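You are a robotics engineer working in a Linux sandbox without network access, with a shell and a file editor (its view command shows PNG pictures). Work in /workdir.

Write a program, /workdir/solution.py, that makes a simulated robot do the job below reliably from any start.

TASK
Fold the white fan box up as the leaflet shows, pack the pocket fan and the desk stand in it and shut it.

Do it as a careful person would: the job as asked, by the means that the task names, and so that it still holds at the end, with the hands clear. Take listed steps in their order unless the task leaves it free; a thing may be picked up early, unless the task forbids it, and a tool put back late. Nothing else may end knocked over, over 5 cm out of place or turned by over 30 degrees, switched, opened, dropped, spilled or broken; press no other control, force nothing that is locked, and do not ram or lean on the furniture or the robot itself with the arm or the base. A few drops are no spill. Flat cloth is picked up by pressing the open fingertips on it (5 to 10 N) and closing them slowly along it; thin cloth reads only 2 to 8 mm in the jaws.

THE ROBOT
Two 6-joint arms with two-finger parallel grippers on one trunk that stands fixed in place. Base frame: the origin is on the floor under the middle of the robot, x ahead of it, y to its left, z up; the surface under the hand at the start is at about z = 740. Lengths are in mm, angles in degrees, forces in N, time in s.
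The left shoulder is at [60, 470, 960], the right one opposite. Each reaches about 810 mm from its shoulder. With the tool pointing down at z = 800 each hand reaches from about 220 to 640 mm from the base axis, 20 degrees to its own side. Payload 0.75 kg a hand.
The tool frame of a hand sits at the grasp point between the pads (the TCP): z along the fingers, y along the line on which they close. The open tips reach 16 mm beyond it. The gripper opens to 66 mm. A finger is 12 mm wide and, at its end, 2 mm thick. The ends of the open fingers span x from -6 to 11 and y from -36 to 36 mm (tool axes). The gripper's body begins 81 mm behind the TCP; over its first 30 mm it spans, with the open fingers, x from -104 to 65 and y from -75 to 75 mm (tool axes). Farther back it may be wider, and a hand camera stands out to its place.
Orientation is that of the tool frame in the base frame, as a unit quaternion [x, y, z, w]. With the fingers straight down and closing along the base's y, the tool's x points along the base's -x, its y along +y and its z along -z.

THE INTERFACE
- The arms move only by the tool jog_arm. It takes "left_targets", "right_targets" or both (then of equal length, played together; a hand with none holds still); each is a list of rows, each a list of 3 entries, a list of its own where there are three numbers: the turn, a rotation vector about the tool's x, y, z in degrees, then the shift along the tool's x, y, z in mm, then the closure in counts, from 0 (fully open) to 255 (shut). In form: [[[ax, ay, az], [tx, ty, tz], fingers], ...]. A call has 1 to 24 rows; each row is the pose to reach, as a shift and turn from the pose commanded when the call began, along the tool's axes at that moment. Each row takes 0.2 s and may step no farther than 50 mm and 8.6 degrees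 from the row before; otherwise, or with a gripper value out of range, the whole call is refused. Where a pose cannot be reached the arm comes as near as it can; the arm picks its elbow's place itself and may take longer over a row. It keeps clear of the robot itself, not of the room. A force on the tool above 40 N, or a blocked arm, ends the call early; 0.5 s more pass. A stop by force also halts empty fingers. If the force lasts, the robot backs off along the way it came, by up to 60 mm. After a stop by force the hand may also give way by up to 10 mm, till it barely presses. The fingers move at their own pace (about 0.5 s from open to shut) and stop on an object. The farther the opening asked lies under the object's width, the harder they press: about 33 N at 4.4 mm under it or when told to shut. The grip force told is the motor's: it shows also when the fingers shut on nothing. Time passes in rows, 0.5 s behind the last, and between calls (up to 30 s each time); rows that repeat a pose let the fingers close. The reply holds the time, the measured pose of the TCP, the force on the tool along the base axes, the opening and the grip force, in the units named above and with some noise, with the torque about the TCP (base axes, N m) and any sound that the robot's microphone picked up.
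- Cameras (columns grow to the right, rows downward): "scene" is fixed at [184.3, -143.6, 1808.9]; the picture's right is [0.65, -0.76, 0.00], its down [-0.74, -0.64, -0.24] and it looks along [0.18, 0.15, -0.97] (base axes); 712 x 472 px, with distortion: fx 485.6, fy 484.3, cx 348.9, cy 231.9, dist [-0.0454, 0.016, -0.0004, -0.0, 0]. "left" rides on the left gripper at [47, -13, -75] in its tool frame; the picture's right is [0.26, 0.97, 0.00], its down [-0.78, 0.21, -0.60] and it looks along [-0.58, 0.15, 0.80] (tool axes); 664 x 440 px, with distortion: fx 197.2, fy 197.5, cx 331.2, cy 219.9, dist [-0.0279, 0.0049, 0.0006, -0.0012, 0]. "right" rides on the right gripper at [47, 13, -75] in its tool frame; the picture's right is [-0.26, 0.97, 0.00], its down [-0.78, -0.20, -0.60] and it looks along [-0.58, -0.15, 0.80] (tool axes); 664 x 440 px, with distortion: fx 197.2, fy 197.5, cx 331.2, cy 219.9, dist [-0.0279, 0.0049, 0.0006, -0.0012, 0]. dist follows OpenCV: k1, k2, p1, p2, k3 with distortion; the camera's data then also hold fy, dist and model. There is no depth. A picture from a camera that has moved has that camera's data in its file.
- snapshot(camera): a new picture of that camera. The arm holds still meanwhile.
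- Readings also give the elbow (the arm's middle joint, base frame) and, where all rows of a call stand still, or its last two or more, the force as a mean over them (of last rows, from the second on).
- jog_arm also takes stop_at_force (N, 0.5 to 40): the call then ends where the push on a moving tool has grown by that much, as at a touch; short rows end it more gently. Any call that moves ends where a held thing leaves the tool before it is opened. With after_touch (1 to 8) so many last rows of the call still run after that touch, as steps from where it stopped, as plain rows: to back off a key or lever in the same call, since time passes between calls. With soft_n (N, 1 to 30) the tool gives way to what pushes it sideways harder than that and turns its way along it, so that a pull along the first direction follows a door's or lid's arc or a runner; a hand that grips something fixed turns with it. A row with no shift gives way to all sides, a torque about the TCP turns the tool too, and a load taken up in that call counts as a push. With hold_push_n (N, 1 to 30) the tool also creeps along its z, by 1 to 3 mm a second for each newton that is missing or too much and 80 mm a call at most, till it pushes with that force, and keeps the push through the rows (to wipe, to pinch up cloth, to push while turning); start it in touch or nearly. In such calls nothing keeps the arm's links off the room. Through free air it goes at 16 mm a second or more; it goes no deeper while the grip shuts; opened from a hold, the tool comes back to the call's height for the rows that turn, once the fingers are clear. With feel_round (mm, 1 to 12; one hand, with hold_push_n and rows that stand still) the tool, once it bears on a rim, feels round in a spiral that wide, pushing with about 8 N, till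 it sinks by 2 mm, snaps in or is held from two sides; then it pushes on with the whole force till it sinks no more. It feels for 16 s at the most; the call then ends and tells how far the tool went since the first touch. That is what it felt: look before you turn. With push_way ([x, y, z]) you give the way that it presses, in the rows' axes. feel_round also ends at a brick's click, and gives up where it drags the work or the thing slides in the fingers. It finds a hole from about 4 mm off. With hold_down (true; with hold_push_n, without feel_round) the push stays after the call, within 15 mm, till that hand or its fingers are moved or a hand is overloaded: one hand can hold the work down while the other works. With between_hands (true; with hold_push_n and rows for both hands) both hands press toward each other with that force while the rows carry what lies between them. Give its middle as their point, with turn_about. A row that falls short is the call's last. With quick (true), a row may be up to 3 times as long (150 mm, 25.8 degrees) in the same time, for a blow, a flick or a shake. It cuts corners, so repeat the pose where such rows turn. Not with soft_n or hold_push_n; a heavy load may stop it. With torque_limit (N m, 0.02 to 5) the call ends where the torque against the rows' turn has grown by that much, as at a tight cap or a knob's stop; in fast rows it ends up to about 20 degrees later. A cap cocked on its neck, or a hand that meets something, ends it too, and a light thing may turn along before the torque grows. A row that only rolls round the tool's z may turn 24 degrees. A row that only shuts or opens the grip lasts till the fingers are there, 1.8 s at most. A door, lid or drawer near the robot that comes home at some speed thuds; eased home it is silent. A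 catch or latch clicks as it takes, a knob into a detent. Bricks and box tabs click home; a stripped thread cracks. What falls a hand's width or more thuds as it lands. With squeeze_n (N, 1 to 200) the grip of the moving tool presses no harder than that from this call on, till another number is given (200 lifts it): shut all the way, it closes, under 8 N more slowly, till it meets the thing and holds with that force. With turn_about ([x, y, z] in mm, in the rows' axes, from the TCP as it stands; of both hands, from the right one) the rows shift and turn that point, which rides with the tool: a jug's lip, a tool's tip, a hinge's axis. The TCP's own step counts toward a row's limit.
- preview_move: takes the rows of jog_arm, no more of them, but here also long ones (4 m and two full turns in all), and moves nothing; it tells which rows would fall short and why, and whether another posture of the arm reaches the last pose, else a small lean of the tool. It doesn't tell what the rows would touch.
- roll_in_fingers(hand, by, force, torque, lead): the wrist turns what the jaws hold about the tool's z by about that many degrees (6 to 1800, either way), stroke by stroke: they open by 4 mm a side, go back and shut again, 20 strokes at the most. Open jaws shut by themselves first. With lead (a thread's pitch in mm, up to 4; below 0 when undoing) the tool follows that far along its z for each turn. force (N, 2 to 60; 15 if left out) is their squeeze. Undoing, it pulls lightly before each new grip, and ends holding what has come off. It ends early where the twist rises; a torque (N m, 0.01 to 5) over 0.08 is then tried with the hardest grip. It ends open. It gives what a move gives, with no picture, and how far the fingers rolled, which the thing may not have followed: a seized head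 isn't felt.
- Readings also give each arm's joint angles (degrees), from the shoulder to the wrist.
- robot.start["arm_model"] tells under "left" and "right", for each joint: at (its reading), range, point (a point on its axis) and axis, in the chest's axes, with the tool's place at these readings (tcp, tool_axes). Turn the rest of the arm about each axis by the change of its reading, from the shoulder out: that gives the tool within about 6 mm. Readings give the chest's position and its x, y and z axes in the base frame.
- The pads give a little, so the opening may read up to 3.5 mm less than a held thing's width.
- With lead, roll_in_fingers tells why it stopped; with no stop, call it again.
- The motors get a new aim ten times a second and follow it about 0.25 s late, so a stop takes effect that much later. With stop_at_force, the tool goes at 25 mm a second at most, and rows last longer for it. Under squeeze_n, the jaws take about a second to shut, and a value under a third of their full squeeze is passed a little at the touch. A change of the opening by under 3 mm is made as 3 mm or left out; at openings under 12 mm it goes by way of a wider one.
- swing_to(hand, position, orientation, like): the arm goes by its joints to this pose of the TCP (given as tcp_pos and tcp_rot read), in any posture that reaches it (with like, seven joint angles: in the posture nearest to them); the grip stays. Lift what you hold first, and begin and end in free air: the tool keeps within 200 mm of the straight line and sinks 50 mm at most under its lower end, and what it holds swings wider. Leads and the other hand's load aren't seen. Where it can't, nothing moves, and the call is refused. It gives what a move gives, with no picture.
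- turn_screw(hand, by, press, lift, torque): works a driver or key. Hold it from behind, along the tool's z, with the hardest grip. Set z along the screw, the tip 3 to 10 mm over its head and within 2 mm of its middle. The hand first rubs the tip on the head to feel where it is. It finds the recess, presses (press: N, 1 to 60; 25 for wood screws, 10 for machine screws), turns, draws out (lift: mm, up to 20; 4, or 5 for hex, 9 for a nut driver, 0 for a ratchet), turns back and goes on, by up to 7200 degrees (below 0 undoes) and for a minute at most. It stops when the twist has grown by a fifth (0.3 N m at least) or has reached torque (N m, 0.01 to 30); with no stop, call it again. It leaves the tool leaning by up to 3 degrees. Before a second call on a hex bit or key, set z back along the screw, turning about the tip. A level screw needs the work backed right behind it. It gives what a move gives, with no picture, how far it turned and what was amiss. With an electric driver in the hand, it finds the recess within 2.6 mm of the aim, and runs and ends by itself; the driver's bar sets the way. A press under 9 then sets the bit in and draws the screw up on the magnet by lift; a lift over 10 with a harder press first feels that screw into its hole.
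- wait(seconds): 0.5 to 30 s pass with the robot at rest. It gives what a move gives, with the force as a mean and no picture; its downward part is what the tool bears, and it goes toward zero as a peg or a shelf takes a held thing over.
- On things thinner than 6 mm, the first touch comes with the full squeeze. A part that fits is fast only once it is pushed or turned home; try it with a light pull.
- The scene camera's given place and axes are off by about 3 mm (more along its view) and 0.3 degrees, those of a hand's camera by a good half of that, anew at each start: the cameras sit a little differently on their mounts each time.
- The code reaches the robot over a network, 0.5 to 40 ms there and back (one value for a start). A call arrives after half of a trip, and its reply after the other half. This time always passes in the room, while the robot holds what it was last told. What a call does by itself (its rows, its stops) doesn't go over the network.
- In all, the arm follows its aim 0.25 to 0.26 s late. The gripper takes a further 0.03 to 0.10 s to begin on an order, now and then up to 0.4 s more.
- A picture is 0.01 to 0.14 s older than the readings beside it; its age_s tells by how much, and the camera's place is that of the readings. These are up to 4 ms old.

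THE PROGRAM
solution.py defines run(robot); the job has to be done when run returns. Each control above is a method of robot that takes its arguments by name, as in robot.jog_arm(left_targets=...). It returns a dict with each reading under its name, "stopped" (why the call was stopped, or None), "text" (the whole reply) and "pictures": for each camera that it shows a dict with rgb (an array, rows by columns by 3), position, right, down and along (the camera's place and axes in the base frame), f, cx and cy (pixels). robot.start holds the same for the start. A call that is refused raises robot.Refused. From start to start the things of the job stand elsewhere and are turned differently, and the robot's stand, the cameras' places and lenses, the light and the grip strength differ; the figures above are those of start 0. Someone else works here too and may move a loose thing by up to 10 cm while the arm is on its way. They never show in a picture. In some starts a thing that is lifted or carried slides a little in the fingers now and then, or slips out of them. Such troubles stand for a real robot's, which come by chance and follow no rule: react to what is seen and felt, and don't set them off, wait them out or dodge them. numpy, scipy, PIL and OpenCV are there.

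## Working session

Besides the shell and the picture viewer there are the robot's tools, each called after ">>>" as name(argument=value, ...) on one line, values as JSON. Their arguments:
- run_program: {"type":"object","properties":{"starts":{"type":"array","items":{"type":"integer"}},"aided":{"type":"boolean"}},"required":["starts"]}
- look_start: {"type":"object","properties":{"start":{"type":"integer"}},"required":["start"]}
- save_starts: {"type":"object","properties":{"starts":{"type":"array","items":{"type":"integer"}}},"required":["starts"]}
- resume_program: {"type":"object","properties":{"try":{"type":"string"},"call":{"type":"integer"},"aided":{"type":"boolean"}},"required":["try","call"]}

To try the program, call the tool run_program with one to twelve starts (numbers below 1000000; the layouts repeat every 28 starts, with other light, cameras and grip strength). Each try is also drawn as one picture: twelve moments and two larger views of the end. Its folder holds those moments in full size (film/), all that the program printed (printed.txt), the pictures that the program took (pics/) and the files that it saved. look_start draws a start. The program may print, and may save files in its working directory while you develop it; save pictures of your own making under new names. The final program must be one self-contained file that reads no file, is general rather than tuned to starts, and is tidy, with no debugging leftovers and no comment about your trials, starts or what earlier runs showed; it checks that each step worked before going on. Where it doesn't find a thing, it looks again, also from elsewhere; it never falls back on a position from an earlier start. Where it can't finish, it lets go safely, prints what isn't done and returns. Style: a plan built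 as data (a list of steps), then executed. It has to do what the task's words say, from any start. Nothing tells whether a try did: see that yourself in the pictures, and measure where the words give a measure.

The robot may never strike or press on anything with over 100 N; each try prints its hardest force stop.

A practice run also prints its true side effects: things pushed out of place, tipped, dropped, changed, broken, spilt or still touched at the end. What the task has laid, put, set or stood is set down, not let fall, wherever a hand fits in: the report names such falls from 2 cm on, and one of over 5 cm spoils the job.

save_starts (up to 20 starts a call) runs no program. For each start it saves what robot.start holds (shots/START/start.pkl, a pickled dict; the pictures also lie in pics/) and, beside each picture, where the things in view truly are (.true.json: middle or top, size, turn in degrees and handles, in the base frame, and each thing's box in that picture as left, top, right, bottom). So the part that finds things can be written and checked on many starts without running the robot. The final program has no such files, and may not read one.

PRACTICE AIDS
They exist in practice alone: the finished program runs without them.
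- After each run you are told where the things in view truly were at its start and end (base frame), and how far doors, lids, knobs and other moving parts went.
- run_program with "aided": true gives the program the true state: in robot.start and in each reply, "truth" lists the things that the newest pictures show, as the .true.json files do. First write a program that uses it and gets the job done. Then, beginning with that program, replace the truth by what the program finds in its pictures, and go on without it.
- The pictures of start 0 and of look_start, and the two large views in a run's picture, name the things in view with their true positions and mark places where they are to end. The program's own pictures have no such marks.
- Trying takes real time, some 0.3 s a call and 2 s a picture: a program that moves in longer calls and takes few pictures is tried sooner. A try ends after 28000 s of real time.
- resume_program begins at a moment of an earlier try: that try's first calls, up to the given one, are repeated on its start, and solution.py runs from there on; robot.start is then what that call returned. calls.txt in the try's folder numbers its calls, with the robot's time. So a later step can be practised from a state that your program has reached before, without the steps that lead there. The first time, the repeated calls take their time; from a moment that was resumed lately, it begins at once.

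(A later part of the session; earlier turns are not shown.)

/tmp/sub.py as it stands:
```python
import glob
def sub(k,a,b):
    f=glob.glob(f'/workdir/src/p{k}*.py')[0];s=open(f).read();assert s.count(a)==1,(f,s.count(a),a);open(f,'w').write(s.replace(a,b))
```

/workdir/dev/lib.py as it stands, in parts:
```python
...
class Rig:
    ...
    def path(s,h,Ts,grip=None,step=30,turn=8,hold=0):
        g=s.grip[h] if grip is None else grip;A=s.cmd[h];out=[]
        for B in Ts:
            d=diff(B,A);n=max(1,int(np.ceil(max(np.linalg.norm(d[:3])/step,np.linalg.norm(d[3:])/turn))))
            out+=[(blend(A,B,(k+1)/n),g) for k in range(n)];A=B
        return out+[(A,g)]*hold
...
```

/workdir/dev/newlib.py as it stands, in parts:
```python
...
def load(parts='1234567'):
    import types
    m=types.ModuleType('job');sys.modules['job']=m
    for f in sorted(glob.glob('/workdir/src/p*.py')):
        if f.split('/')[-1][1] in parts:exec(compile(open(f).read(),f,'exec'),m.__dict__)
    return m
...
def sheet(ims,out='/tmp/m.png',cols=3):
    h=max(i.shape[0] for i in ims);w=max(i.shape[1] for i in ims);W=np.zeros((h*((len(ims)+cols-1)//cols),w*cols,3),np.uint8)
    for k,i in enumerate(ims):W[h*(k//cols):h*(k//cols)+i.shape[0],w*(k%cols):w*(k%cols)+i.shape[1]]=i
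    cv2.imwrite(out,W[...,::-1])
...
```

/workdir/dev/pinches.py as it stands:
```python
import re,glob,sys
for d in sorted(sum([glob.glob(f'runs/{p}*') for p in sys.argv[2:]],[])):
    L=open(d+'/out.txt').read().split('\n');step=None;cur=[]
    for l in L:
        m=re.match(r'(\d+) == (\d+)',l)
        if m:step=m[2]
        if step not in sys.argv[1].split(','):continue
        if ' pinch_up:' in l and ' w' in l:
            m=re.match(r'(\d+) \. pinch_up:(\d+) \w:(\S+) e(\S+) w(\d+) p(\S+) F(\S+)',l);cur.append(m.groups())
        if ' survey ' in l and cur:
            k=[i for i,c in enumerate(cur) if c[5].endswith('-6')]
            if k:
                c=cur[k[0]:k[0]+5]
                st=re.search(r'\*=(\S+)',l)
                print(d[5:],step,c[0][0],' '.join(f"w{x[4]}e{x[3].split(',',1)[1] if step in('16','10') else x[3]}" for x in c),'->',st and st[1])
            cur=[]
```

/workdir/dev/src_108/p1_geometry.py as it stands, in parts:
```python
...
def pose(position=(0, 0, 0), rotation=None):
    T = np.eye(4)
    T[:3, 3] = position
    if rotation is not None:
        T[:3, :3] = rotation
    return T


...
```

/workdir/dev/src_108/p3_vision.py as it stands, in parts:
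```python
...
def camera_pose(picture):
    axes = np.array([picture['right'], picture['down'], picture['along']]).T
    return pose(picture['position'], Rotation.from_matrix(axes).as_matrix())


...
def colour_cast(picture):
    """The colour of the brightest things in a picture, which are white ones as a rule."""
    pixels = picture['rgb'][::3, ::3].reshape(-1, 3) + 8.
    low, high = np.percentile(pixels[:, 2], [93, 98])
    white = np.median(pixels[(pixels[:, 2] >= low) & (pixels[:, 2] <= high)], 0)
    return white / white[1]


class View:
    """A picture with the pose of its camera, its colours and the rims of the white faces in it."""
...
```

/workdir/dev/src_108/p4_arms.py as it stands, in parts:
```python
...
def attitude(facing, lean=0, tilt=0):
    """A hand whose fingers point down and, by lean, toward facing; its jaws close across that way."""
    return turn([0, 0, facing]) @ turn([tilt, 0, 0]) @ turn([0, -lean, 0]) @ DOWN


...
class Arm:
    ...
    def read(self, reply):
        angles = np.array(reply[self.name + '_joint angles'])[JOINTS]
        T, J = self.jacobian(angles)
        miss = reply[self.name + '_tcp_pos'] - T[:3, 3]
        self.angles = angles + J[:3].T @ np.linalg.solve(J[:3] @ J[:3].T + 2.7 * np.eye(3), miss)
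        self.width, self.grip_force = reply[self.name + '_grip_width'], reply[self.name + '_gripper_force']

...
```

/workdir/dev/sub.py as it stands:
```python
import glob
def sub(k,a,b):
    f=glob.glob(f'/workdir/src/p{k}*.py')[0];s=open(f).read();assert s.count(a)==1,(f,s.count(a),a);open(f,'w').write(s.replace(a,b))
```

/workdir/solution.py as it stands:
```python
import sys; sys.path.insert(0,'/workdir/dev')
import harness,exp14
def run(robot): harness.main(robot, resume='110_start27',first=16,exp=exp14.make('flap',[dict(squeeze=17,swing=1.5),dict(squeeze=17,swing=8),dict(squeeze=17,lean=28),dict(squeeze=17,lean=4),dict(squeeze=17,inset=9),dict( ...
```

```bash
cd /workdir; W=200 dev/w 110_start26 398 429 | cut -c1-200;  W=200 dev/w 110_start24 444 460 | cut -c1-200; grep -h "wall top turns" runs/104*/printed.txt | head -3
```

```text
## runs/110_start26
398 lay_inner_over:330 l:33.6,62.5,62.2 e0.1,1.8,-2.5 w66 p0,-2,-2 F-7,8,4 |408,27,-7 inner=85 rim=6 front=90
399 lay_inner_over:330 l:34.0,60.9,54.6 e0.5,2.8,-1.9 w66 p0,-1,-2 F-7,6,5 |408,27,-7 inner=95 rim=8 Nfe=90
400 lay_inner_over:330 l:34.1,61.0,48.7 e0.7,1.6,-0.3 w66 p0,-1,-2 F2,-1,6 |408,27,-7 inner=102
401 lay_inner_over:330 l:33.9,63.1,42.6 e0.5,1.0,0.6 w66 p-0,-0,-1 F3,-2,6 |408,27,-7 inner=112
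402 roll_front:355 l:30.0,55.4,26.1 e-3.5,1.9,-7.6 w45 p-0,3,-5 F-8,4,6 r:-33.1,-7.3,5.4 e-3.2,0.8,-0.4 w6 p0,-2,-19 F0,-1,25 |408,28,-7 inner=131 rim=10
403 roll_front:355 l:30.2,55.6,22.9 e-3.3,-1.1,-4.9 w39 p1,4,-3 F5,-8,6 r:-33.0,-7.2,5.3 e-3.0,0.9,-0.5 w6 p1,-3,-19 F-0,-1,27 |408,28,-7 inner=134 rim=12
404 roll_front:355 l:30.3,57.2,19.9 e-3.1,-2.0,-4.1 w35 p2,9,-4 F6,-12,8 r:-33.0,-6.9,5.2 e-3.0,1.2,-0.7 w6 p2,-7,-19 F-2,-2,29 |408,28,-7 rim=18
405 roll_front:355 l:30.1,60.4,16.8 e-3.4,-0.8,-4.3 w30 p3,14,-5 F3,-11,6 r:-33.1,-6.7,5.3 e-3.1,1.4,-0.6 w6 p3,-10,-19 F-2,2,27 |408,29,-7 inner=131 rim=30
406 roll_front:355 l:30.2,65.1,13.7 e-3.2,1.7,-5.0 w27 p4,18,-4 F4,-14,6 r:-33.0,-6.8,5.3 e-3.0,1.3,-0.6 w6 p4,-13,-18 F-2,7,26 |408,29,-7 inner=127 rim=43 Fs=89
407 roll_front:355 l:29.7,66.5,13.1 e-3.7,0.9,-4.0 w23 p4,20,-2 F3,-15,-3 r:-33.0,-6.4,5.5 e-3.0,1.7,-0.3 w6 p4,-16,-18 F0,12,23 |408,29,-6 inner=126 rim=48 Ns=89
408 roll_front:360 l:28.8,66.3,12.6 e-4.7,0.7,-4.5 w8 p4,20,-2 F-1,-13,1 |408,32,-5 inner=122 rim=58
409 roll_front:362 l:28.1,66.9,12.6 e-0.7,0.5,0.0 w9 p0,0,0 F1,-3,0 r:-33.0,-5.6,5.4 e-3.0,2.5,-0.4 w6 p0,0,-10 F0,-0,14 |408,32,-5
410 press_tabs_home:381 r:-34.5,-7.9,76.7 e-4.6,0.3,-3.3 w6 p0,0,0 F0,1,-6 |409,33,-6
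411 press_tabs_home:382 r:-73.5,-12.6,89.3 e-3.5,-2.6,-5.7 w66 p0,0,0 F2,8,-3 |409,33,-6
412 glance right 410.2,36.4,-6.5 d 1.9,7.6,0.8 n60 s0.53 err 1.2,3.4,-0.5
413 press_tabs_home:384 r:-72.3,-9.4,77.3 e-2.3,0.6,-2.7 w42 p0,0,0 F-2,-7,3 |409,33,-6 rim=59
414 press_tabs_home:386 r:-72.9,56.7,74.9 e-2.9,-0.3,-1.1 w18 p0,0,0 F-1,-10,2 |409,34,-6 inner=120
415 press_tabs_home:387 r:-73.1,57.0,58.9 e-3.1,-0.0,-0.1 w0 p0,0,0 F-0,-1,5 |409,34,-6
416 press_tabs_home:390 l:28.8,60.4,12.2 e1.1,2.0,-0.3 w9 p0,0,-8 F0,-0,3 r:-73.2,57.0,57.4 e-3.2,0.0,-1.6 w0 p0,0,-10 F0,2,17 |409,34,-6
417 press_tabs_home:390 l:28.8,60.4,11.7 e1.0,2.0,-0.9 w9 p0,0,-16 F5,-4,7 r:-73.3,56.8,57.0 e-3.3,-0.2,-2.0 w0 p0,0,-18 F-1,-5,24 |409,34,-6 inner=116 rim=64
418 press_tabs_home:390 l:28.7,60.7,10.0 e1.0,2.3,-2.6 w9 p0,0,-21 F6,-3,12 r:-73.2,55.5,55.3 e-3.2,-1.5,-3.7 w0 p0,0,-24 F-1,-8,29 |409,34,-6 inner=101 rim=80
419 press_tabs_home:398 l:28.8,60.6,10.0 e1.0,2.2,-2.6 w9 p0,0,0 F9,-9,-6 |409,34,-6
420 press_tabs_home:399 l:29.3,62.2,10.3 e1.6,3.8,-2.3 w30 p0,0,0 F7,-6,-4 |409,34,-6 inner=99
421 press_tabs_home:400 l:56.4,63.1,67.4 e1.4,2.3,-2.6 w0 p0,0,0 F-11,7,0 |409,34,-6 inner=96 rim=83
422 press_tabs_home:401 l:56.3,63.2,55.8 e1.3,2.4,-0.1 w0 p0,0,0 F0,-1,5 |409,34,-6
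423 press_tabs_home:403 l:56.5,63.2,55.4 e1.5,2.4,-0.5 w0 p0,0,-12 F-3,1,19 r:-73.1,55.4,54.6 e-3.1,-1.6,-4.4 w0 p0,0,-25 F1,0,30 |409,34,-6 inner=94 rim=86
424 press_tabs_home:403 l:56.7,63.2,55.1 e1.7,2.3,-0.8 w0 p0,0,-20 F-2,1,28 r:-73.0,55.5,54.1 e-3.0,-1.5,-4.9 w0 p0,0,-27 F0,2,33 |409,34,-6 inner=91 rim=90
425 press_tabs_home:404 l:56.4,64.0,105.7 e1.4,3.2,-4.3 w0 p0,0,0 F1,-1,-5 r:-72.8,56.5,104.5 e-2.8,-0.5,-5.5 w0 p0,0,0 F0,2,-6 |409,34,-6
426 survey:83 l:1.6,111.9,167.9 e1.6,1.9,-2.1 w66 p0,0,0 F9,-4,-1 r:0.1,-111.3,168.1 e0.1,-1.2,-1.9 w66 p0,0,0 F4,7,-3 |409,34,-6
429 survey  409.0,35.2,-6.4 d -1.0,-1.3,0.1 n559 s0.79 err -0.0,1.2,-0.4 front*=90/90 rim*=90/88 inner*=90/91 Ffe=85/90 Nfe=85/90
429 == 14 fold the far wing in
## runs/110_start24
444 press_tabs_home:386 r:-70.4,57.3,75.8 e-0.4,0.3,-0.2 w0 p0,0,0 F-2,-12,2 | 420,44,743,-7 tilt1
445 press_tabs_home:387 r:-71.3,58.8,60.9 e-1.2,1.8,1.9 w0 p0,0,0 F-1,1,4 | 420,44,743,-7 tilt1
446 press_tabs_home:390 l:26.9,60.3,13.5 e0.7,4.5,-0.5 w9 p0,0,-8 F8,-5,0 r:-72.9,58.3,58.0 e-2.9,1.3,-1.0 w0 p0,0,-10 F1,5,14 |419,45,-7
447 press_tabs_home:390 l:26.8,60.2,13.4 e0.6,4.4,-0.7 w9 p0,0,-16 F6,-6,4 r:-73.3,58.4,57.7 e-3.3,1.5,-1.3 w0 p0,0,-18 F-1,2,22 |419,45,-7 inner=119 rim=61
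448 press_tabs_home:390 l:27.0,60.0,13.1 e0.8,4.2,-1.0 w9 p0,0,-21 F8,-6,10 r:-73.4,58.4,56.9 e-3.4,1.4,-2.1 w0 p0,0,-24 F1,2,27 |419,45,-7 inner=115 rim=64
449 press_tabs_home:390 l:26.8,59.8,11.3 e0.6,4.0,-2.8 w9 p0,0,-25 F8,-5,13 r:-73.8,57.4,55.4 e-3.8,0.4,-3.6 w0 p0,0,-27 F0,-3,30 |419,46,-7 inner=101 rim=80
450 press_tabs_home:398 l:26.8,60.2,11.7 e0.6,4.4,-2.4 w9 p0,0,0 F1,-0,-11 |419,46,-6
451 press_tabs_home:399 l:26.5,61.2,12.3 e0.3,5.4,-1.8 w30 p0,0,0 F-1,-0,-4 |419,46,-6 inner=98 Ffe=90
452 press_tabs_home:400 l:56.5,61.0,73.5 e1.5,0.2,3.5 w0 p0,0,0 F-8,6,2 |419,46,-6 inner=95 rim=84 Ns=89
453 press_tabs_home:401 l:55.8,62.1,57.6 e0.9,1.3,1.7 w0 p0,0,0 F0,-2,3 |419,46,-6 inner=93 rim=86
454 press_tabs_home:403 l:55.4,62.0,55.8 e0.5,1.2,-0.1 w0 p0,0,-12 F-3,1,17 r:-73.5,56.8,54.4 e-3.5,-0.2,-4.6 w0 p0,0,-25 F1,4,26 |419,46,-6 inner=91 rim=88
455 press_tabs_home:403 l:55.6,61.8,55.5 e0.6,1.0,-0.4 w0 p0,0,-20 F5,-3,26 r:-73.7,57.2,54.0 e-3.7,0.2,-5.0 w0 p0,0,-27 F2,8,29 |419,46,-6 rim=90
456 press_tabs_home:404 l:56.6,61.9,112.3 e1.6,1.1,2.3 w0 p0,0,0 F1,-1,-5 r:-71.8,58.3,106.3 e-1.8,1.3,-3.7 w0 p0,0,0 F0,2,-5 |419,46,-6 Fs=89
457 survey:83 l:0.6,111.2,171.7 e0.6,1.2,1.7 w66 p0,0,0 F10,-4,-1 r:0.9,-109.7,170.2 e0.9,0.3,0.2 w66 p0,0,0 F3,4,-3 |419,46,-6
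460 survey  410.1,43.8,-6.3 d -3.2,-0.8,0.9 n652 s0.86 err -8.9,-2.2,-0.3 front*=90/90 rim*=90/89 inner*=90/90 Nfe=83/90
460 == 14 fold the far wing in
```

```bash
cd /workdir; python3 - <<'P'
import sys;sys.path.insert(0,'dev')
from sub import sub
sub(6,'''Aim(pose([55, RIM_V, 70], attitude(0, 5)), 0)], rest=2)
    job.go(step=5, left=[pose([55, RIM_V, RIM_Z], attitude(0, 5))])
    for forces in ((25, 12), (27, 20)):''','''Aim(pose([55, RIM_V - 2, 70], attitude(0, 5)), 0)], rest=2)
    job.go(step=5, left=[pose([55, RIM_V - 2, RIM_Z], attitude(0, 5))])
    for forces in ((25, 12), (27, 20), (27, 25)):''')
P
dev/go "resume='110_start26',first=13,last=16"
```

```text
110_start26 386
```

>>> resume_program(try="110_start26", call=386, aided=true)

```text
start 26: the program ran to its end; ended at 876 s after 189 calls; force stops 0; side effects: none; picture: runs/113_start26/film.png
truly, at the start (base frame, mm): white fan box middle [351.0, 115.0, 741.0], turned 172.0 degrees; pocket fan middle [359.0, 373.0, 751.0], turned 18.0 degrees; white fan box inside top [351.0, 113.0, 743.0], turned 172.0 degrees; desk stand middle [255.0, -240.0, 748.0], turned 155.0 degrees; white fan box inner wall middle [373.0, 263.0, 741.0], turned to -0.0 degrees (shut 90.0, open 0.0); white fan box wall top middle [369.0, 234.0, 741.0], turned to -0.0 degrees (shut 90.0, open 0.0); white fan box front wall middle [364.0, 205.0, 741.0], turned to -0.0 degrees (shut 90.0, open 0.0); white fan box lid middle [325.0, -60.0, 741.0], turned to -0.0 degrees (shut 90.0, open 0.0); white fan box back wall middle [337.0, 25.0, 741.0], turned to -0.0 degrees (shut 90.0, open 0.0); white fan box right lid wing middle [184.0, -42.0, 741.0], turned to 0.0 degrees (shut 90.0, open 0.0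); white fan box right back ear middle [186.0, 48.0, 741.0], turned to 0.0 degrees (shut 90.0, open 0.0); white fan box lid flap middle [313.0, -140.0, 741.0], turned to -0.0 degrees (shut 90.0, open 0.0); white fan box right front ear middle [213.0, 226.0, 741.0], turned to -0.0 degrees (shut 90.0, open 0.0); white fan box left front ear middle [516.0, 181.0, 741.0], turned to -0.0 degrees (shut 90.0, open 0.0); white fan box right side middle [199.0, 137.0, 741.0], turned to 0.0 degrees (shut 90.0, open 0.0); white fan box left lid wing middle [464.0, -83.0, 741.0], turned to 0.0 degrees (shut 90.0, open 0.0)
truly, at the end (base frame, mm): white fan box middle [405.0, 25.0, 742.0], turned -170.0 degrees; pocket fan middle [359.0, 373.0, 751.0], turned 18.0 degrees; white fan box inside top [406.0, 23.0, 743.0], turned -170.0 degrees; desk stand middle [332.0, -392.0, 748.0], turned 155.0 degrees; white fan box wall top middle [395.0, 85.0, 795.0], turned to 89.8 degrees (shut 90.0, open 0.0); white fan box front wall middle [394.0, 88.0, 768.0], turned to 89.5 degrees (shut 90.0, open 0.0); white fan box lid flap middle [447.0, -216.0, 762.0], turned to 66.2 degrees (shut 90.0, open 0.0); white fan box inner wall middle [396.0, 81.0, 769.0], turned to 89.4 degrees (shut 90.0, open 0.0); white fan box lid middle [436.0, -149.0, 742.0], turned to 0.1 degrees (shut 90.0, open 0.0); white fan box right lid wing middle [319.0, -172.0, 761.0], turned to 98.5 degrees (shut 90.0, open 0.0); white fan box left lid wing middle [553.0, -131.0, 761.0], turned to 99.4 degrees (shut 90.0, open 0.0); white fan box left side middle [530.0, 47.0, 768.0], turned to 89.7 degrees (shut 90.0, open 0.0); white fan box right side middle [281.0, 3.0, 768.0], turned to 89.7 degrees (shut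 90.0, open 0.0); white fan box left back ear middle [512.0, -17.0, 768.0], turned to 91.8 degrees (shut 90.0, open 0.0); white fan box back wall middle [421.0, -65.0, 742.0], turned to -0.1 degrees (shut 90.0, open 0.0); white fan box right back ear middle [320.0, -52.0, 768.0], turned to 89.8 degrees (shut 90.0, open 0.0)
truly, parts that move: white fan box inner wall turns from 90 (shut) to 0 (open) degrees: -0 at the start, -0 to 134.2 on the way, 89.4 at the end; white fan box wall top turns from 90 (shut) to 0 (open) degrees: -0 at the start, -0.1 to 93.9 on the way, 89.8 at the end; white fan box front wall turns from 90 (shut) to 0 (open) degrees: -0 at the start, -0.1 to 90.6 on the way, 89.5 at the end; white fan box lid turns from 90 (shut) to 0 (open) degrees: -0 at the start, -0.1 to 3.1 on the way, 0.1 at the end; white fan box back wall turns from 90 (shut) to 0 (open) degrees: -0 at the start, -0.1 to 1.5 on the way, -0.1 at the end; white fan box right lid wing turns from 90 (shut) to 0 (open) degrees: 0 at the start, 0 to 171.5 on the way, 98.5 at the end; white fan box right back ear turns from 90 (shut) to 0 (open) degrees: 0 at the start, -26.3 to 157.9 on the way, 89.8 at the end; white fan box lid flap turns from 90 (shut) to 0 (open) degrees: -0 at the start, -0 to 117.8 on the way, 66.2 at the end
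```

```bash
cd /workdir; dev/s 113; grep -E "press_tabs_home:40" runs/113*/out.txt | cut -c1-200; python3 dev/pinches.py 14,15,16 113 | cut -c1-150
```

```text
## 113_start26 DONE 13@386 14@430 15@464 16@512
419 . press_tabs_home:403 l:29.6,60.1,9.5 e1.4,2.2,-2.3 w9 p0,0,0 F11,-10,-4 | 409,35,742,-6
420 . press_tabs_home:404 l:29.7,62.2,9.1 e1.5,4.3,-2.7 w30 p0,0,0 F7,-6,-3 | 409,35,742,-6 inner=98
421 . press_tabs_home:405 l:56.5,61.1,67.7 e1.5,2.3,-2.3 w0 p0,0,0 F-11,8,1 | 409,35,742,-6 inner=96 rim=83
422 . press_tabs_home:406 l:56.2,61.1,56.1 e1.2,2.2,0.2 w0 p0,0,0 F1,-1,8 | 409,35,742,-6 inner=94 rim=85
423 . press_tabs_home:408 l:56.3,60.7,55.8 e1.3,1.9,-0.1 w0 p0,0,-12 F1,-1,21 r:-72.6,54.7,54.2 e-2.5,-2.3,-4.8 w0 p0,0,-25 F-0,-1,29 | 409,35,741,-6 inner=91 rim=89
424 . press_tabs_home:408 l:56.5,60.8,55.4 e1.5,2.0,-0.5 w0 p0,0,-20 F8,-7,33 r:-72.4,54.8,53.8 e-2.4,-2.1,-5.2 w0 p0,0,-27 F1,-1,30 | 409,35,741,-6 inner=89 rim=92 Fs=89
425 . press_tabs_home:408 l:56.5,60.8,55.4 e1.5,2.0,-0.5 w0 p0,0,-25 F-1,2,35 r:-72.6,54.8,53.6 e-2.5,-2.2,-5.4 w0 p0,0,-27 F-0,-2,31 | 409,35,741,-6 inner=87 rim=94
426 . press_tabs_home:409 l:55.3,61.6,105.8 e0.3,2.7,-4.2 w0 p0,0,0 F1,0,-4 r:-72.9,56.1,105.8 e-2.9,-0.9,-4.2 w0 p0,0,0 F1,2,-5 | 409,35,742,-6
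113_start26 14 440 w65e-0.4,-0.5,0.3 w48e1.8,-0.4,-0.1 w47e1.1,-0.3,-0.8 w47e1.4,-0.3,-0.9 w41e-1.0,-2.6,-1.1 -> 13/13
113_start26 15 488 w66e-1.1,1.2,-0.1 w48e-2.4,1.4,-0.0 w46e-1.9,0.5,-0.6 w45e-2.0,0.4,-0.6 w42e-2.0,0.9,-2.4 -> 16/17
113_start26 16 522 w66e0.2,0.1 w48e-3.3,-0.2 w47e-0.5,-0.6 w46e-0.5,-0.6 w36e0.3,-4.5 -> 4/3
113_start26 16 540 w66e-0.6,0.4 w47e-3.3,-0.1 w47e-0.3,-0.7 w44e-1.4,-0.6 w41e-1.5,-1.7 -> 17/18
```

```bash
cd /workdir; python3 - <<'P'
import sys;sys.path.insert(0,'dev')
from sub import sub
sub(6,'(27, 20), (27, 25)):','(27, 20), (27, 23)):')
sub(6,"'right', 1, WING[0], Bend(0, 5, 120, 3)","'right', 1, WING[0]._replace(squeeze=21), Bend(0, 5, 120, 3)")
sub(6,"(0, 0), (0, 5), (.6, 2), (-.5, 5)","(0, 0), (0, 4), (.6, 0), (-.5, 4)")
P
cat src/p*.py > solution.py; python3 -m pyflakes solution.py 2>&1 | head; awk 'length>130' solution.py | wc -l; python3 -c "import ast;ast.parse(open('solution.py').read())"
```

```text
python3.13: No module named pyflakes
6
```

>>> run_program(starts=[56,57,58])

```text
start 56: the program ran to its end; ended at 185 s after 136 calls; force stops 0; side effects: none; picture: runs/114_start56/film.png
truly, at the start (base frame, mm): white fan box middle [358.0, 27.0, 741.0], turned 155.0 degrees; pocket fan middle [408.0, 374.0, 751.0], turned -42.0 degrees; white fan box inside top [357.0, 25.0, 743.0], turned 155.0 degrees; white fan box lid middle [284.0, -133.0, 741.0], turned to -0.0 degrees (shut 90.0, open 0.0); white fan box back wall middle [320.0, -56.0, 741.0], turned to -0.0 degrees (shut 90.0, open 0.0); white fan box inner wall middle [421.0, 163.0, 741.0], turned to -0.0 degrees (shut 90.0, open 0.0); white fan box wall top middle [408.0, 136.0, 741.0], turned to -0.0 degrees (shut 90.0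, open 0.0); white fan box right front ear middle [257.0, 173.0, 741.0], turned to -0.0 degrees (shut 90.0, open 0.0); white fan box left lid wing middle [411.0, -196.0, 741.0], turned to 0.0 degrees (shut 90.0, open 0.0); white fan box lid flap middle [250.0, -207.0, 741.0], turned to -0.0 degrees (shut 90.0, open 0.0); white fan box front wall middle [396.0, 109.0, 741.0], turned to -0.0 degrees (shut 90.0, open 0.0); white fan box left back ear middle [459.0, -119.0, 741.0], turned to 0.0 degrees (shut 90.0, open 0.0); white fan box right side middle [219.0, 91.0, 741.0], turned to 0.0 degrees (shut 90.0, open 0.0); white fan box left side middle [497.0, -38.0, 741.0], turned to 0.0 degrees (shut 90.0, open 0.0); white fan box right back ear middle [181.0, 9.0, 741.0], turned to 0.0 degrees (shut 90.0, open 0.0); white fan box left front ear middle [534.0, 44.0, 741.0], turned to -0.0 degrees (shut 90.0, open 0.0)
truly, at the end (base frame, mm): white fan box middle [346.0, 40.0, 742.0], turned 168.0 degrees; pocket fan middle [408.0, 374.0, 751.0], turned -42.0 degrees; white fan box inside top [346.0, 38.0, 743.0], turned 168.0 degrees; desk stand middle [502.0, -345.0, 748.0], turned -103.0 degrees; white fan box lid flap middle [294.0, -212.0, 742.0], turned to 0.0 degrees (shut 90.0, open 0.0); white fan box inner wall middle [376.0, 187.0, 742.0], turned to 0.0 degrees (shut 90.0, open 0.0); white fan box wall top middle [370.0, 158.0, 742.0], turned to -0.0 degrees (shut 90.0, open 0.0); white fan box right front ear middle [214.0, 159.0, 742.0], turned to 0.0 degrees (shut 90.0, open 0.0); white fan box lid middle [311.0, -133.0, 741.0], turned to 0.0 degrees (shut 90.0, open 0.0); white fan box left lid wing middle [449.0, -164.0, 742.0], turned to 0.1 degrees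 (shut 90.0, open 0.0); white fan box front wall middle [364.0, 129.0, 742.0], turned to 0.0 degrees (shut 90.0, open 0.0); white fan box right lid wing middle [171.0, -107.0, 742.0], turned to 0.1 degrees (shut 90.0, open 0.0); white fan box right side middle [196.0, 71.0, 742.0], turned to 0.0 degrees (shut 90.0, open 0.0); white fan box back wall middle [328.0, -49.0, 742.0], turned to -0.0 degrees (shut 90.0, open 0.0); white fan box left back ear middle [477.0, -79.0, 748.0], turned to 0.0 degrees (shut 90.0, open 0.0); white fan box left front ear middle [513.0, 98.0, 748.0], turned to 0.0 degrees (shut 90.0, open 0.0)
truly, parts that move: white fan box lid turns from 90 (shut) to 0 (open) degrees: -0 at the start, -0 to -0 on the way, 0 at the end; white fan box back wall turns from 90 (shut) to 0 (open) degrees: -0 at the start, -0 to -0 on the way, -0 at the end; white fan box inner wall turns from 90 (shut) to 0 (open) degrees: -0 at the start, -0 to -0 on the way, 0 at the end; white fan box wall top turns from 90 (shut) to 0 (open) degrees: -0 at the start, -0 to -0 on the way, -0 at the end; white fan box right front ear turns from 90 (shut) to 0 (open) degrees: -0 at the start, -0 to -0 on the way, 0 at the end; white fan box left lid wing turns from 90 (shut) to 0 (open) degrees: 0 at the start, 0 to 0.1 on the way, 0.1 at the end; white fan box lid flap turns from 90 (shut) to 0 (open) degrees: -0 at the start, -0 to -0 on the way, 0 at the end; white fan box front wall turns from 90 (shut) to 0 (open) degrees: -0 at the start, -0 to -0 on the way, 0 at the end
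Could not fold the far side up: the left arm cannot reach [506.  37. 759.].
Not done: fold the far side up; fold the near side up; fold the far front ear in; fold the near front ear in; fold the far back ear in; fold the near back ear in; square the far side; square the near side; lift the inner wall; fold the front wall up; crease the inner wall; roll the inner wall over till its tabs click; fold the far wing in; fold the near wing in; crease the flap; pack the fan; pack the stand; lift the back wall; shut the lid.

start 57: the program ran to its end; ended at 1096 s after 720 calls; force stops 0; side effects: none; picture: runs/114_start57/film.png
truly, at the start (base frame, mm): white fan box middle [415.0, -42.0, 741.0], turned 178.0 degrees; pocket fan middle [498.0, 366.0, 751.0], turned 101.0 degrees; white fan box inside top [415.0, -43.0, 743.0], turned 178.0 degrees; desk stand middle [467.0, -378.0, 748.0], turned 8.0 degrees; white fan box wall top middle [418.0, 79.0, 741.0], turned to -0.0 degrees (shut 90.0, open 0.0); white fan box inner wall middle [419.0, 108.0, 741.0], turned to -0.0 degrees (shut 90.0, open 0.0); white fan box right front ear middle [265.0, 53.0, 741.0], turned to -0.0 degrees (shut 90.0, open 0.0); white fan box front wall middle [418.0, 49.0, 741.0], turned to -0.0 degrees (shut 90.0, open 0.0); white fan box lid flap middle [407.0, -299.0, 741.0], turned to -0.0 degrees (shut 90.0, open 0.0); white fan box lid middle [410.0, -218.0, 741.0], turned to -0.0 degrees (shut 90.0, open 0.0); white fan box right side middle [262.0, -37.0, 741.0], turned to 0.0 degrees (shut 90.0, open 0.0); white fan box left lid wing middle [551.0, -225.0, 741.0], turned to 0.0 degrees (shut 90.0, open 0.0); white fan box back wall middle [412.0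, -132.0, 741.0], turned to -0.0 degrees (shut 90.0, open 0.0); white fan box right lid wing middle [268.0, -217.0, 741.0], turned to 0.0 degrees (shut 90.0, open 0.0); white fan box left back ear middle [565.0, -136.0, 741.0], turned to 0.0 degrees (shut 90.0, open 0.0); white fan box right back ear middle [259.0, -127.0, 741.0], turned to 0.0 degrees (shut 90.0, open 0.0)
truly, at the end (base frame, mm): white fan box middle [394.0, 35.0, 741.0], turned -170.0 degrees; white fan box wall top middle [383.0, 95.0, 795.0], turned to 89.9 degrees (shut 90.0, open 0.0); white fan box front wall middle [383.0, 98.0, 768.0], turned to 89.5 degrees (shut 90.0, open 0.0); white fan box inner wall middle [384.0, 91.0, 769.0], turned to 89.4 degrees (shut 90.0, open 0.0); white fan box lid flap middle [385.0, 87.0, 766.0], turned to 84.4 degrees (shut 90.0, open 0.0); white fan box right back ear middle [309.0, -42.0, 768.0], turned to 89.5 degrees (shut 90.0, open 0.0); white fan box lid middle [395.0, 28.0, 791.0], turned to 95.4 degrees (shut 90.0, open 0.0); white fan box back wall middle [405.0, -29.0, 768.0], turned to 87.8 degrees (shut 90.0, open 0.0); white fan box right side middle [269.0, 13.0, 768.0], turned to 89.8 degrees (shut 90.0, open 0.0); white fan box right lid wing middle [277.0, 9.0, 772.0], turned to 96.3 degrees (shut 90.0, open 0.0)
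truly, parts that move: white fan box wall top turns from 90 (shut) to 0 (open) degrees: -0 at the start, -0.1 to 93.9 on the way, 89.9 at the end; white fan box inner wall turns from 90 (shut) to 0 (open) degrees: -0 at the start, -0 to 129 on the way, 89.4 at the end; white fan box right front ear turns from 90 (shut) to 0 (open) degrees: -0 at the start, -27.4 to 150.9 on the way, 89.6 at the end; white fan box front wall turns from 90 (shut) to 0 (open) degrees: -0 at the start, -0.1 to 90.6 on the way, 89.5 at the end; white fan box lid flap turns from 90 (shut) to 0 (open) degrees: -0 at the start, -0 to 116.9 on the way, 84.4 at the end; white fan box lid turns from 90 (shut) to 0 (open) degrees: -0 at the start, -0.1 to 95.4 on the way, 95.4 at the end; white fan box right side turns from 90 (shut) to 0 (open) degrees: 0 at the start, 0 to 146.1 on the way, 89.8 at the end; white fan box left lid wing turns from 90 (shut) to 0 (open) degrees: 0 at the start, 0 to 172 on the way, 100.3 at the end
The box is folded, packed and shut.

start 58: the program ran to its end; ended at 366 s after 249 calls; force stops 0; side effects: none; picture: runs/114_start58/film.png
truly, at the start (base frame, mm): white fan box middle [375.0, -26.0, 741.0], turned -167.0 degrees; pocket fan middle [323.0, 261.0, 751.0], turned -120.0 degrees; white fan box inside top [376.0, -28.0, 743.0], turned -167.0 degrees; desk stand middle [458.0, -394.0, 748.0], turned 88.0 degrees; white fan box wall top middle [347.0, 91.0, 741.0], turned to -0.0 degrees (shut 90.0, open 0.0); white fan box inner wall middle [340.0, 120.0, 741.0], turned to -0.0 degrees (shut 90.0, open 0.0); white fan box front wall middle [354.0, 62.0, 741.0], turned to -0.0 degrees (shut 90.0, open 0.0); white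 fan box lid middle [416.0, -197.0, 741.0], turned to -0.0 degrees (shut 90.0, open 0.0); white fan box right lid wing middle [279.0, -233.0, 741.0], turned to 0.0 degrees (shut 90.0, open 0.0); white fan box lid flap middle [435.0, -276.0, 741.0], turned to -0.0 degrees (shut 90.0, open 0.0); white fan box back wall middle [396.0, -114.0, 741.0], turned to -0.0 degrees (shut 90.0, open 0.0); white fan box right back ear middle [247.0, -149.0, 741.0], turned to 0.0 degrees (shut 90.0, open 0.0); white fan box right front ear middle [205.0, 26.0, 741.0], turned to -0.0 degrees (shut 90.0, open 0.0); white fan box left front ear middle [503.0, 97.0, 741.0], turned to -0.0 degrees (shut 90.0, open 0.0); white fan box right side middle [226.0, -62.0, 741.0], turned to 0.0 degrees (shut 90.0, open 0.0); white fan box left side middle [524.0, 10.0, 741.0], turned to 0.0 degrees (shut 90.0, open 0.0)
truly, at the end (base frame, mm): white fan box middle [375.0, -26.0, 741.0], turned -167.0 degrees; pocket fan middle [323.0, 261.0, 751.0], turned -120.0 degrees; white fan box inside top [376.0, -28.0, 743.0], turned -167.0 degrees; desk stand middle [458.0, -394.0, 748.0], turned 88.0 degrees; white fan box right lid wing middle [279.0, -233.0, 741.0], turned to 0.0 degrees (shut 90.0, open 0.0); white fan box lid flap middle [435.0, -276.0, 741.0], turned to -0.0 degrees (shut 90.0, open 0.0); white fan box lid middle [416.0, -197.0, 741.0], turned to -0.0 degrees (shut 90.0, open 0.0); white fan box right back ear middle [247.0, -149.0, 741.0], turned to 0.0 degrees (shut 90.0, open 0.0); white fan box inner wall middle [340.0, 120.0, 741.0], turned to -0.0 degrees (shut 90.0, open 0.0); white fan box back wall middle [396.0, -114.0, 741.0], turned to -0.0 degrees (shut 90.0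, open 0.0); white fan box wall top middle [347.0, 91.0, 741.0], turned to -0.0 degrees (shut 90.0, open 0.0); white fan box front wall middle [354.0, 62.0, 741.0], turned to -0.0 degrees (shut 90.0, open 0.0); white fan box left lid wing middle [555.0, -167.0, 741.0], turned to 0.0 degrees (shut 90.0, open 0.0); white fan box right side middle [226.0, -62.0, 741.0], turned to 0.0 degrees (shut 90.0, open 0.0); white fan box left front ear middle [503.0, 97.0, 741.0], turned to -0.0 degrees (shut 90.0, open 0.0)
truly, parts that move: white fan box wall top turns from 90 (shut) to 0 (open) degrees: -0 at the start, -0 to -0 on the way, -0 at the end; white fan box inner wall turns from 90 (shut) to 0 (open) degrees: -0 at the start, -0 to -0 on the way, -0 at the end; white fan box front wall turns from 90 (shut) to 0 (open) degrees: -0 at the start, -0 to -0 on the way, -0 at the end; white fan box lid turns from 90 (shut) to 0 (open) degrees: -0 at the start, -0 to -0 on the way, -0 at the end; white fan box right lid wing turns from 90 (shut) to 0 (open) degrees: 0 at the start, 0 to 0 on the way, 0 at the end; white fan box lid flap turns from 90 (shut) to 0 (open) degrees: -0 at the start, -0 to -0 on the way, -0 at the end; white fan box back wall turns from 90 (shut) to 0 (open) degrees: -0 at the start, -0 to -0 on the way, -0 at the end; white fan box right back ear turns from 90 (shut) to 0 (open) degrees: 0 at the start, 0 to 0 on the way, 0 at the end
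Could not find the blank, the fan and the stand: the fan was not found.
Not done: find the blank, the fan and the stand; make room for the blank; fold the far side up; fold the near side up; fold the far front ear in; fold the near front ear in; fold the far back ear in; fold the near back ear in; square the far side; square the near side; lift the inner wall; fold the front wall up; crease the inner wall; roll the inner wall over till its tabs click; fold the far wing in; fold the near wing in; crease the flap; pack the fan; pack the stand; lift the back wall; shut the lid.
```

```bash
cd /workdir; tail -n 3 runs/114*/printed.txt
```

```text
==> runs/114_start56/printed.txt <==
Could not fold the far side up: the left arm cannot reach [506.  37. 759.].
Not done: fold the far side up; fold the near side up; fold the far front ear in; fold the near front ear in; fold the far back ear in; fold the near back ear in; square the far side; square the near side; lift the inner wall; fold the front wall up; crease the inner wall; roll the inner wall over till its tabs click; fold the far wing in; fold the near wing in; crease the flap; pack the fan; pack the stand; lift the back wall; shut the lid.

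==> runs/114_start57/printed.txt <==
The box is folded, packed and shut.

==> runs/114_start58/printed.txt <==
Could not find the blank, the fan and the stand: the fan was not found.
Not done: find the blank, the fan and the stand; make room for the blank; fold the far side up; fold the near side up; fold the far front ear in; fold the near front ear in; fold the far back ear in; fold the near back ear in; square the far side; square the near side; lift the inner wall; fold the front wall up; crease the inner wall; roll the inner wall over till its tabs click; fold the far wing in; fold the near wing in; crease the flap; pack the fan; pack the stand; lift the back wall; shut the lid.
```

```bash
cd /workdir; ls runs/114_start58/pics | wc -l; ls runs/114_start58/pics | grep png | sed -n '1,30p' | tr '\n' ' '; cat dev/look.py | head -40; cat dev/mont.py | head -20
```

```text
250
000_left.png 000_right.png 000_scene.png 003_scene.png 005_left.png 007_left.png 010_left.png 012_left.png 015_left.png 017_left.png 021_right.png 023_right.png 026_right.png 028_right.png 031_right.png 033_right.png 037_left.png 038_scene.png 040_left.png 041_scene.png 043_left.png 044_scene.png 046_left.png 047_scene.png 049_right.png 050_scene.png 053_right.png 054_scene.png 057_right.png 058_scene.png """look.py RUN n... : pictures of a harness run; 'n+' overlays a fresh fit with all true folds as prior"""
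import sys;sys.path.insert(0,'/workdir/dev')
from newlib import *
m=load()
def shot(run,n):
    fs=sorted(glob.glob(f'/workdir/runs/{run}*/shots/*.pkl'));f=min(fs,key=lambda f:abs(int(f[-8:-4])-n));d=pickle.load(open(f,'rb'))
    d['pic']['rgb']=cv2.imdecode(d['pic']['rgb'],1);d['view']=m.View(d['cam'],d['pic'],d['eye'],d['cast']);return d
if __name__=='__main__':
    ims=[]
    for a in sys.argv[2:]:
        d=shot(sys.argv[1],int(a.rstrip('+')));v=d['view'];tag=f"{d['n']} {d['cam']} {d['where']}"
        if a[-1]=='+':
            F={**d['folds'],**truth_folds(d['truth'])};fit=m.fit_card([v],d['box'],F,(10,10,4),{},[(1,1,1,.15,.15,.15)])
            ims.append(overlay(m,v,fit.eyes[0],fit.box,F,tag=tag,size=(664,440)))
        else:
            im=v.picture['rgb'][:440,:664].copy() if d['cam']=='scene' else v.picture['rgb'][::-1,::-1].copy();cv2.putText(im,tag,(4,14),0,.5,(255,255,0));ims.append(im)
    sheet(ims,cols=min(3,len(ims)) if len(ims)!=4 else 2)
import sys
from PIL import Image, ImageDraw
def mont(files,out,cols=3,scale=1.0,rot=False):
    ims=[Image.open(f).convert('RGB') for f in files]
    ims=[(i.rotate(180) if rot and 'scene' not in f else i) for i,f in zip(ims,files)]
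    ims=[i.resize((int(i.width*scale),int(i.height*scale)),Image.LANCZOS) for i in ims]
    w=max(i.width for i in ims);h=max(i.height for i in ims)
    W=Image.new('RGB',(w*cols,h*((len(ims)+cols-1)//cols)))
    for k,i in enumerate(ims):
        ImageDraw.Draw(i).text((3,3),files[k].split('/')[-1],fill=(255,255,0))
        W.paste(i,(w*(k%cols),h*(k//cols)))
    W.save(out)
if __name__=='__main__':
    mont(sys.argv[5:],sys.argv[1],int(sys.argv[2]),float(sys.argv[3]),int(sys.argv[4]))
```

View /workdir/runs/114_start58/film.png

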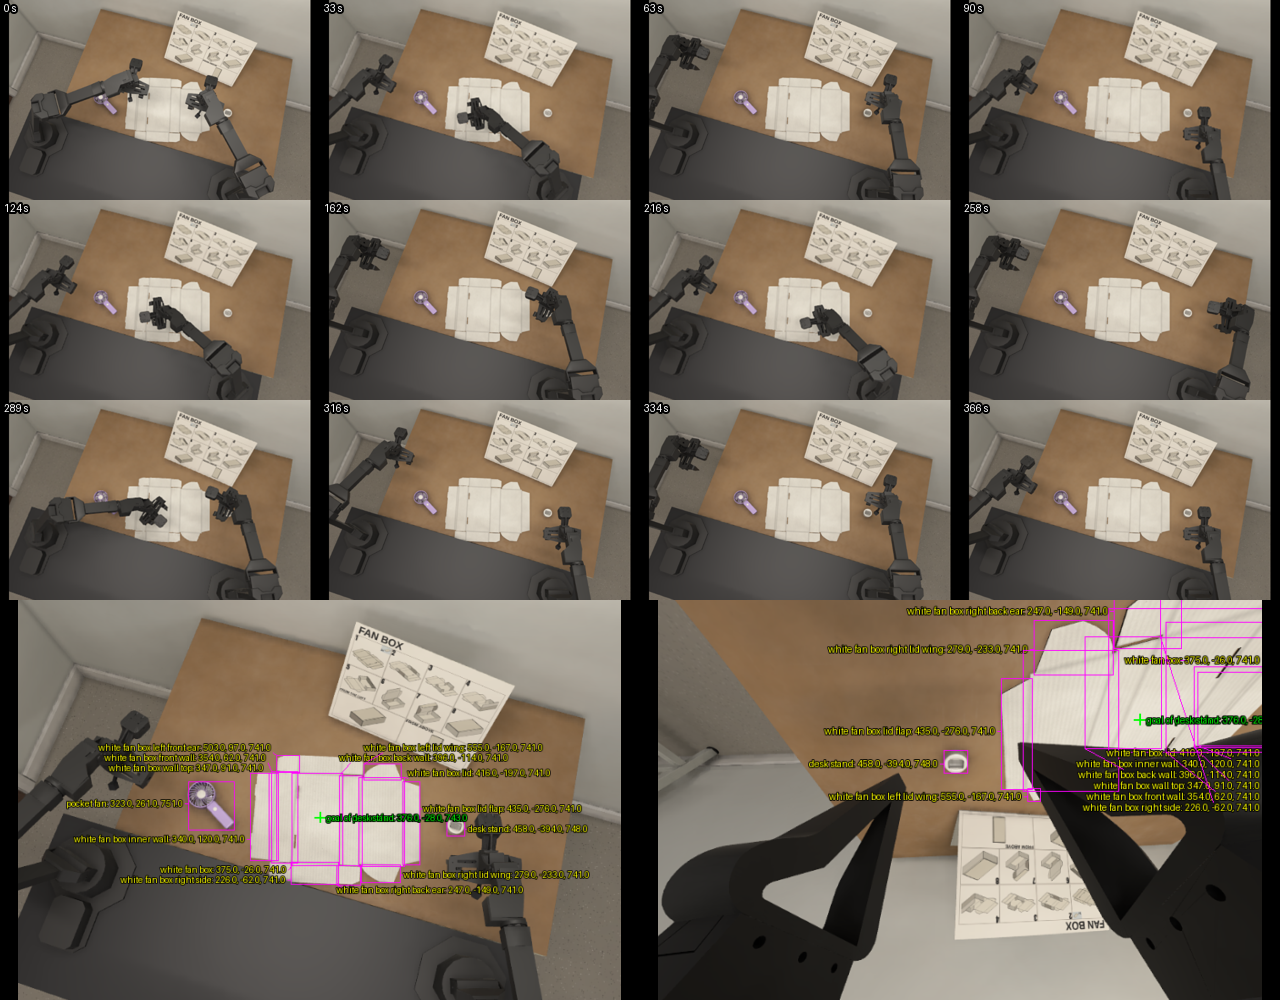

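```bash
cd /workdir; cat runs/114_start58/pics/037_left.json | head -c 700; echo; cat > dev/fan58.py <<'P'
import sys,json,glob;sys.path.insert(0,'/workdir/dev')
from newlib import *
m=load()
def pic(f):
    p=json.load(open(f[:-3]+'json'));p['rgb']=cv2.imread(f)[...,::-1].copy();return p
run=sys.argv[1];casts={};ims=[]
for f in sorted(glob.glob(f'runs/{run}/pics/*.png'))[3:25]:
    cam=f.split('_')[-1][:-4];p=pic(f);c=m.colour_cast(p);casts.setdefault(cam,[]).append(c);n=int(f.split('/')[-1][:3])
    print(n,cam,c.round(3))
    if n in map(int,sys.argv[2:]):
        v=m.View(cam,p,m.camera_pose(p),np.median(casts[cam],0))
        ims+=[p['rgb'][:440,:664],(np.dstack([v.colours['purple'],v.colours['wood']*.4,v.dark])*255).astype(np.uint8)[:440,:664]]
sheet(ims,cols=2)
P
ulimit -v 2500000; OMP_NUM_THREADS=1 python3 dev/fan58.py 114_start58 37 38 43 | tr '\n' ';'
```

```text
{"position": [247.5, 401.5, 1053.2], "right": [0.0395, 0.996, -0.0802], "down": [0.6506, 0.0353, 0.7586], "along": [0.7584, -0.0822, -0.6465], "f": 197.2, "cx": 331.2, "cy": 219.9, "fy": 197.5, "dist": [-0.0279, 0.0049, 0.0006, -0.0012, 0], "model": "radial", "age_s": 0.035}
3 scene [1.1 1.  0.9];5 left [1. 1. 1.];7 left [1. 1. 1.];10 left [1. 1. 1.];12 left [1. 1. 1.];15 left [1. 1. 1.];17 left [1. 1. 1.];21 right [1.  1.  0.9];23 right [1.  1.  0.9];26 right [1.  1.  0.9];28 right [1.  1.  0.9];31 right [1.  1.  0.9];33 right [1.  1.  0.9];37 left [1. 1. 1.];38 scene [1.1 1.  0.9];40 left [1. 1. 1.];41 scene [1.1 1.  0.9];43 left [1. 1. 1.];44 scene [1.1 1.  0.9];46 left [1. 1. 1.];47 scene [1.1 1.  0.9];49 right [1. 1. 1.];
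```

View /tmp/m.png

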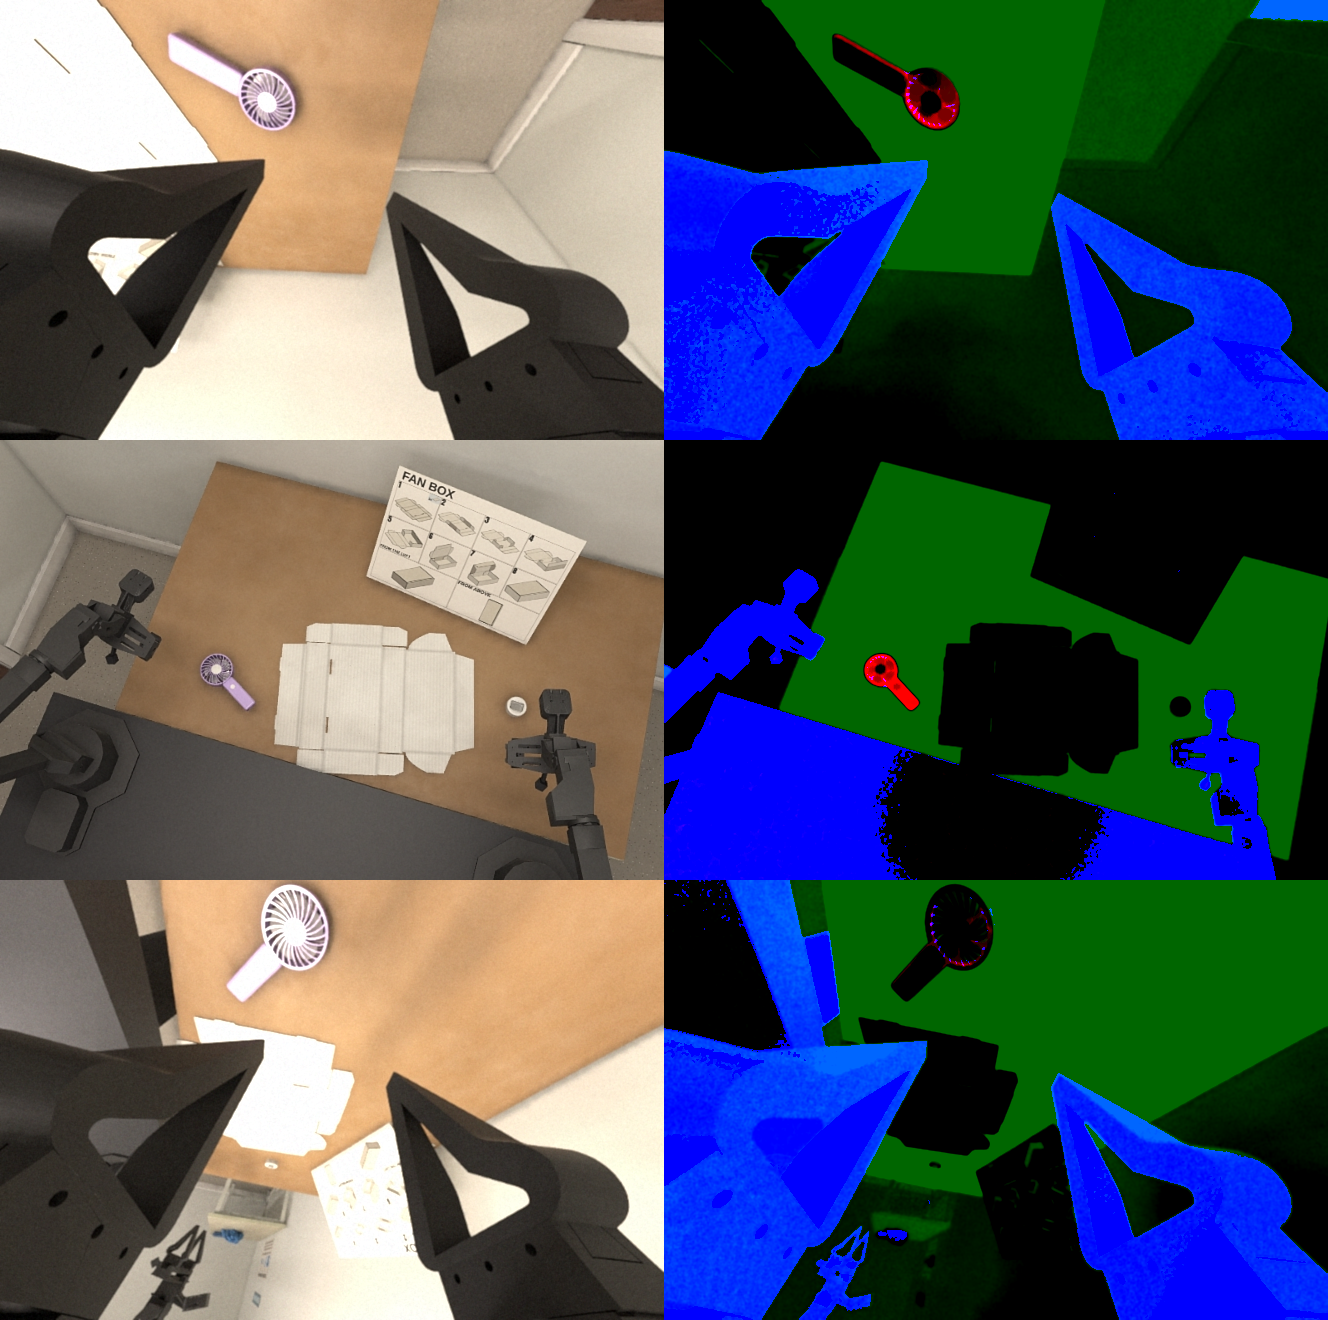

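>>> save_starts(starts=[100,101,102,103,104,105,106,107,108,109,110,111,112,113,114,115,116,117,118,119])

```text
shots/100: start.pkl, pics/000_scene.true.json, pics/000_right.true.json, pics/000_left.true.json
shots/101: start.pkl, pics/000_scene.true.json, pics/000_right.true.json, pics/000_left.true.json
shots/102: start.pkl, pics/000_scene.true.json, pics/000_right.true.json, pics/000_left.true.json
shots/103: start.pkl, pics/000_scene.true.json, pics/000_right.true.json, pics/000_left.true.json
shots/104: start.pkl, pics/000_scene.true.json, pics/000_right.true.json, pics/000_left.true.json
shots/105: start.pkl, pics/000_scene.true.json, pics/000_right.true.json, pics/000_left.true.json
shots/106: start.pkl, pics/000_scene.true.json, pics/000_right.true.json, pics/000_left.true.json
shots/107: start.pkl, pics/000_scene.true.json, pics/000_right.true.json, pics/000_left.true.json
shots/108: start.pkl, pics/000_scene.true.json, pics/000_right.true.json, pics/000_left.true.json
shots/109: start.pkl, pics/000_scene.true.json, pics/000_right.true.json, pics/000_left.true.json
shots/110: start.pkl, pics/000_scene.true.json, pics/000_right.true.json, pics/000_left.true.json
shots/111: start.pkl, pics/000_scene.true.json, pics/000_right.true.json, pics/000_left.true.json
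shots/112: start.pkl, pics/000_scene.true.json, pics/000_right.true.json, pics/000_left.true.json
shots/113: start.pkl, pics/000_scene.true.json, pics/000_right.true.json, pics/000_left.true.json
shots/114: start.pkl, pics/000_scene.true.json, pics/000_right.true.json, pics/000_left.true.json
shots/115: start.pkl, pics/000_scene.true.json, pics/000_right.true.json, pics/000_left.true.json
shots/116: start.pkl, pics/000_scene.true.json, pics/000_right.true.json, pics/000_left.true.json
shots/117: start.pkl, pics/000_scene.true.json, pics/000_right.true.json, pics/000_left.true.json
shots/118: start.pkl, pics/000_scene.true.json, pics/000_right.true.json, pics/000_left.true.json
shots/119: start.pkl, pics/000_scene.true.json, pics/000_right.true.json, pics/000_left.true.json
```

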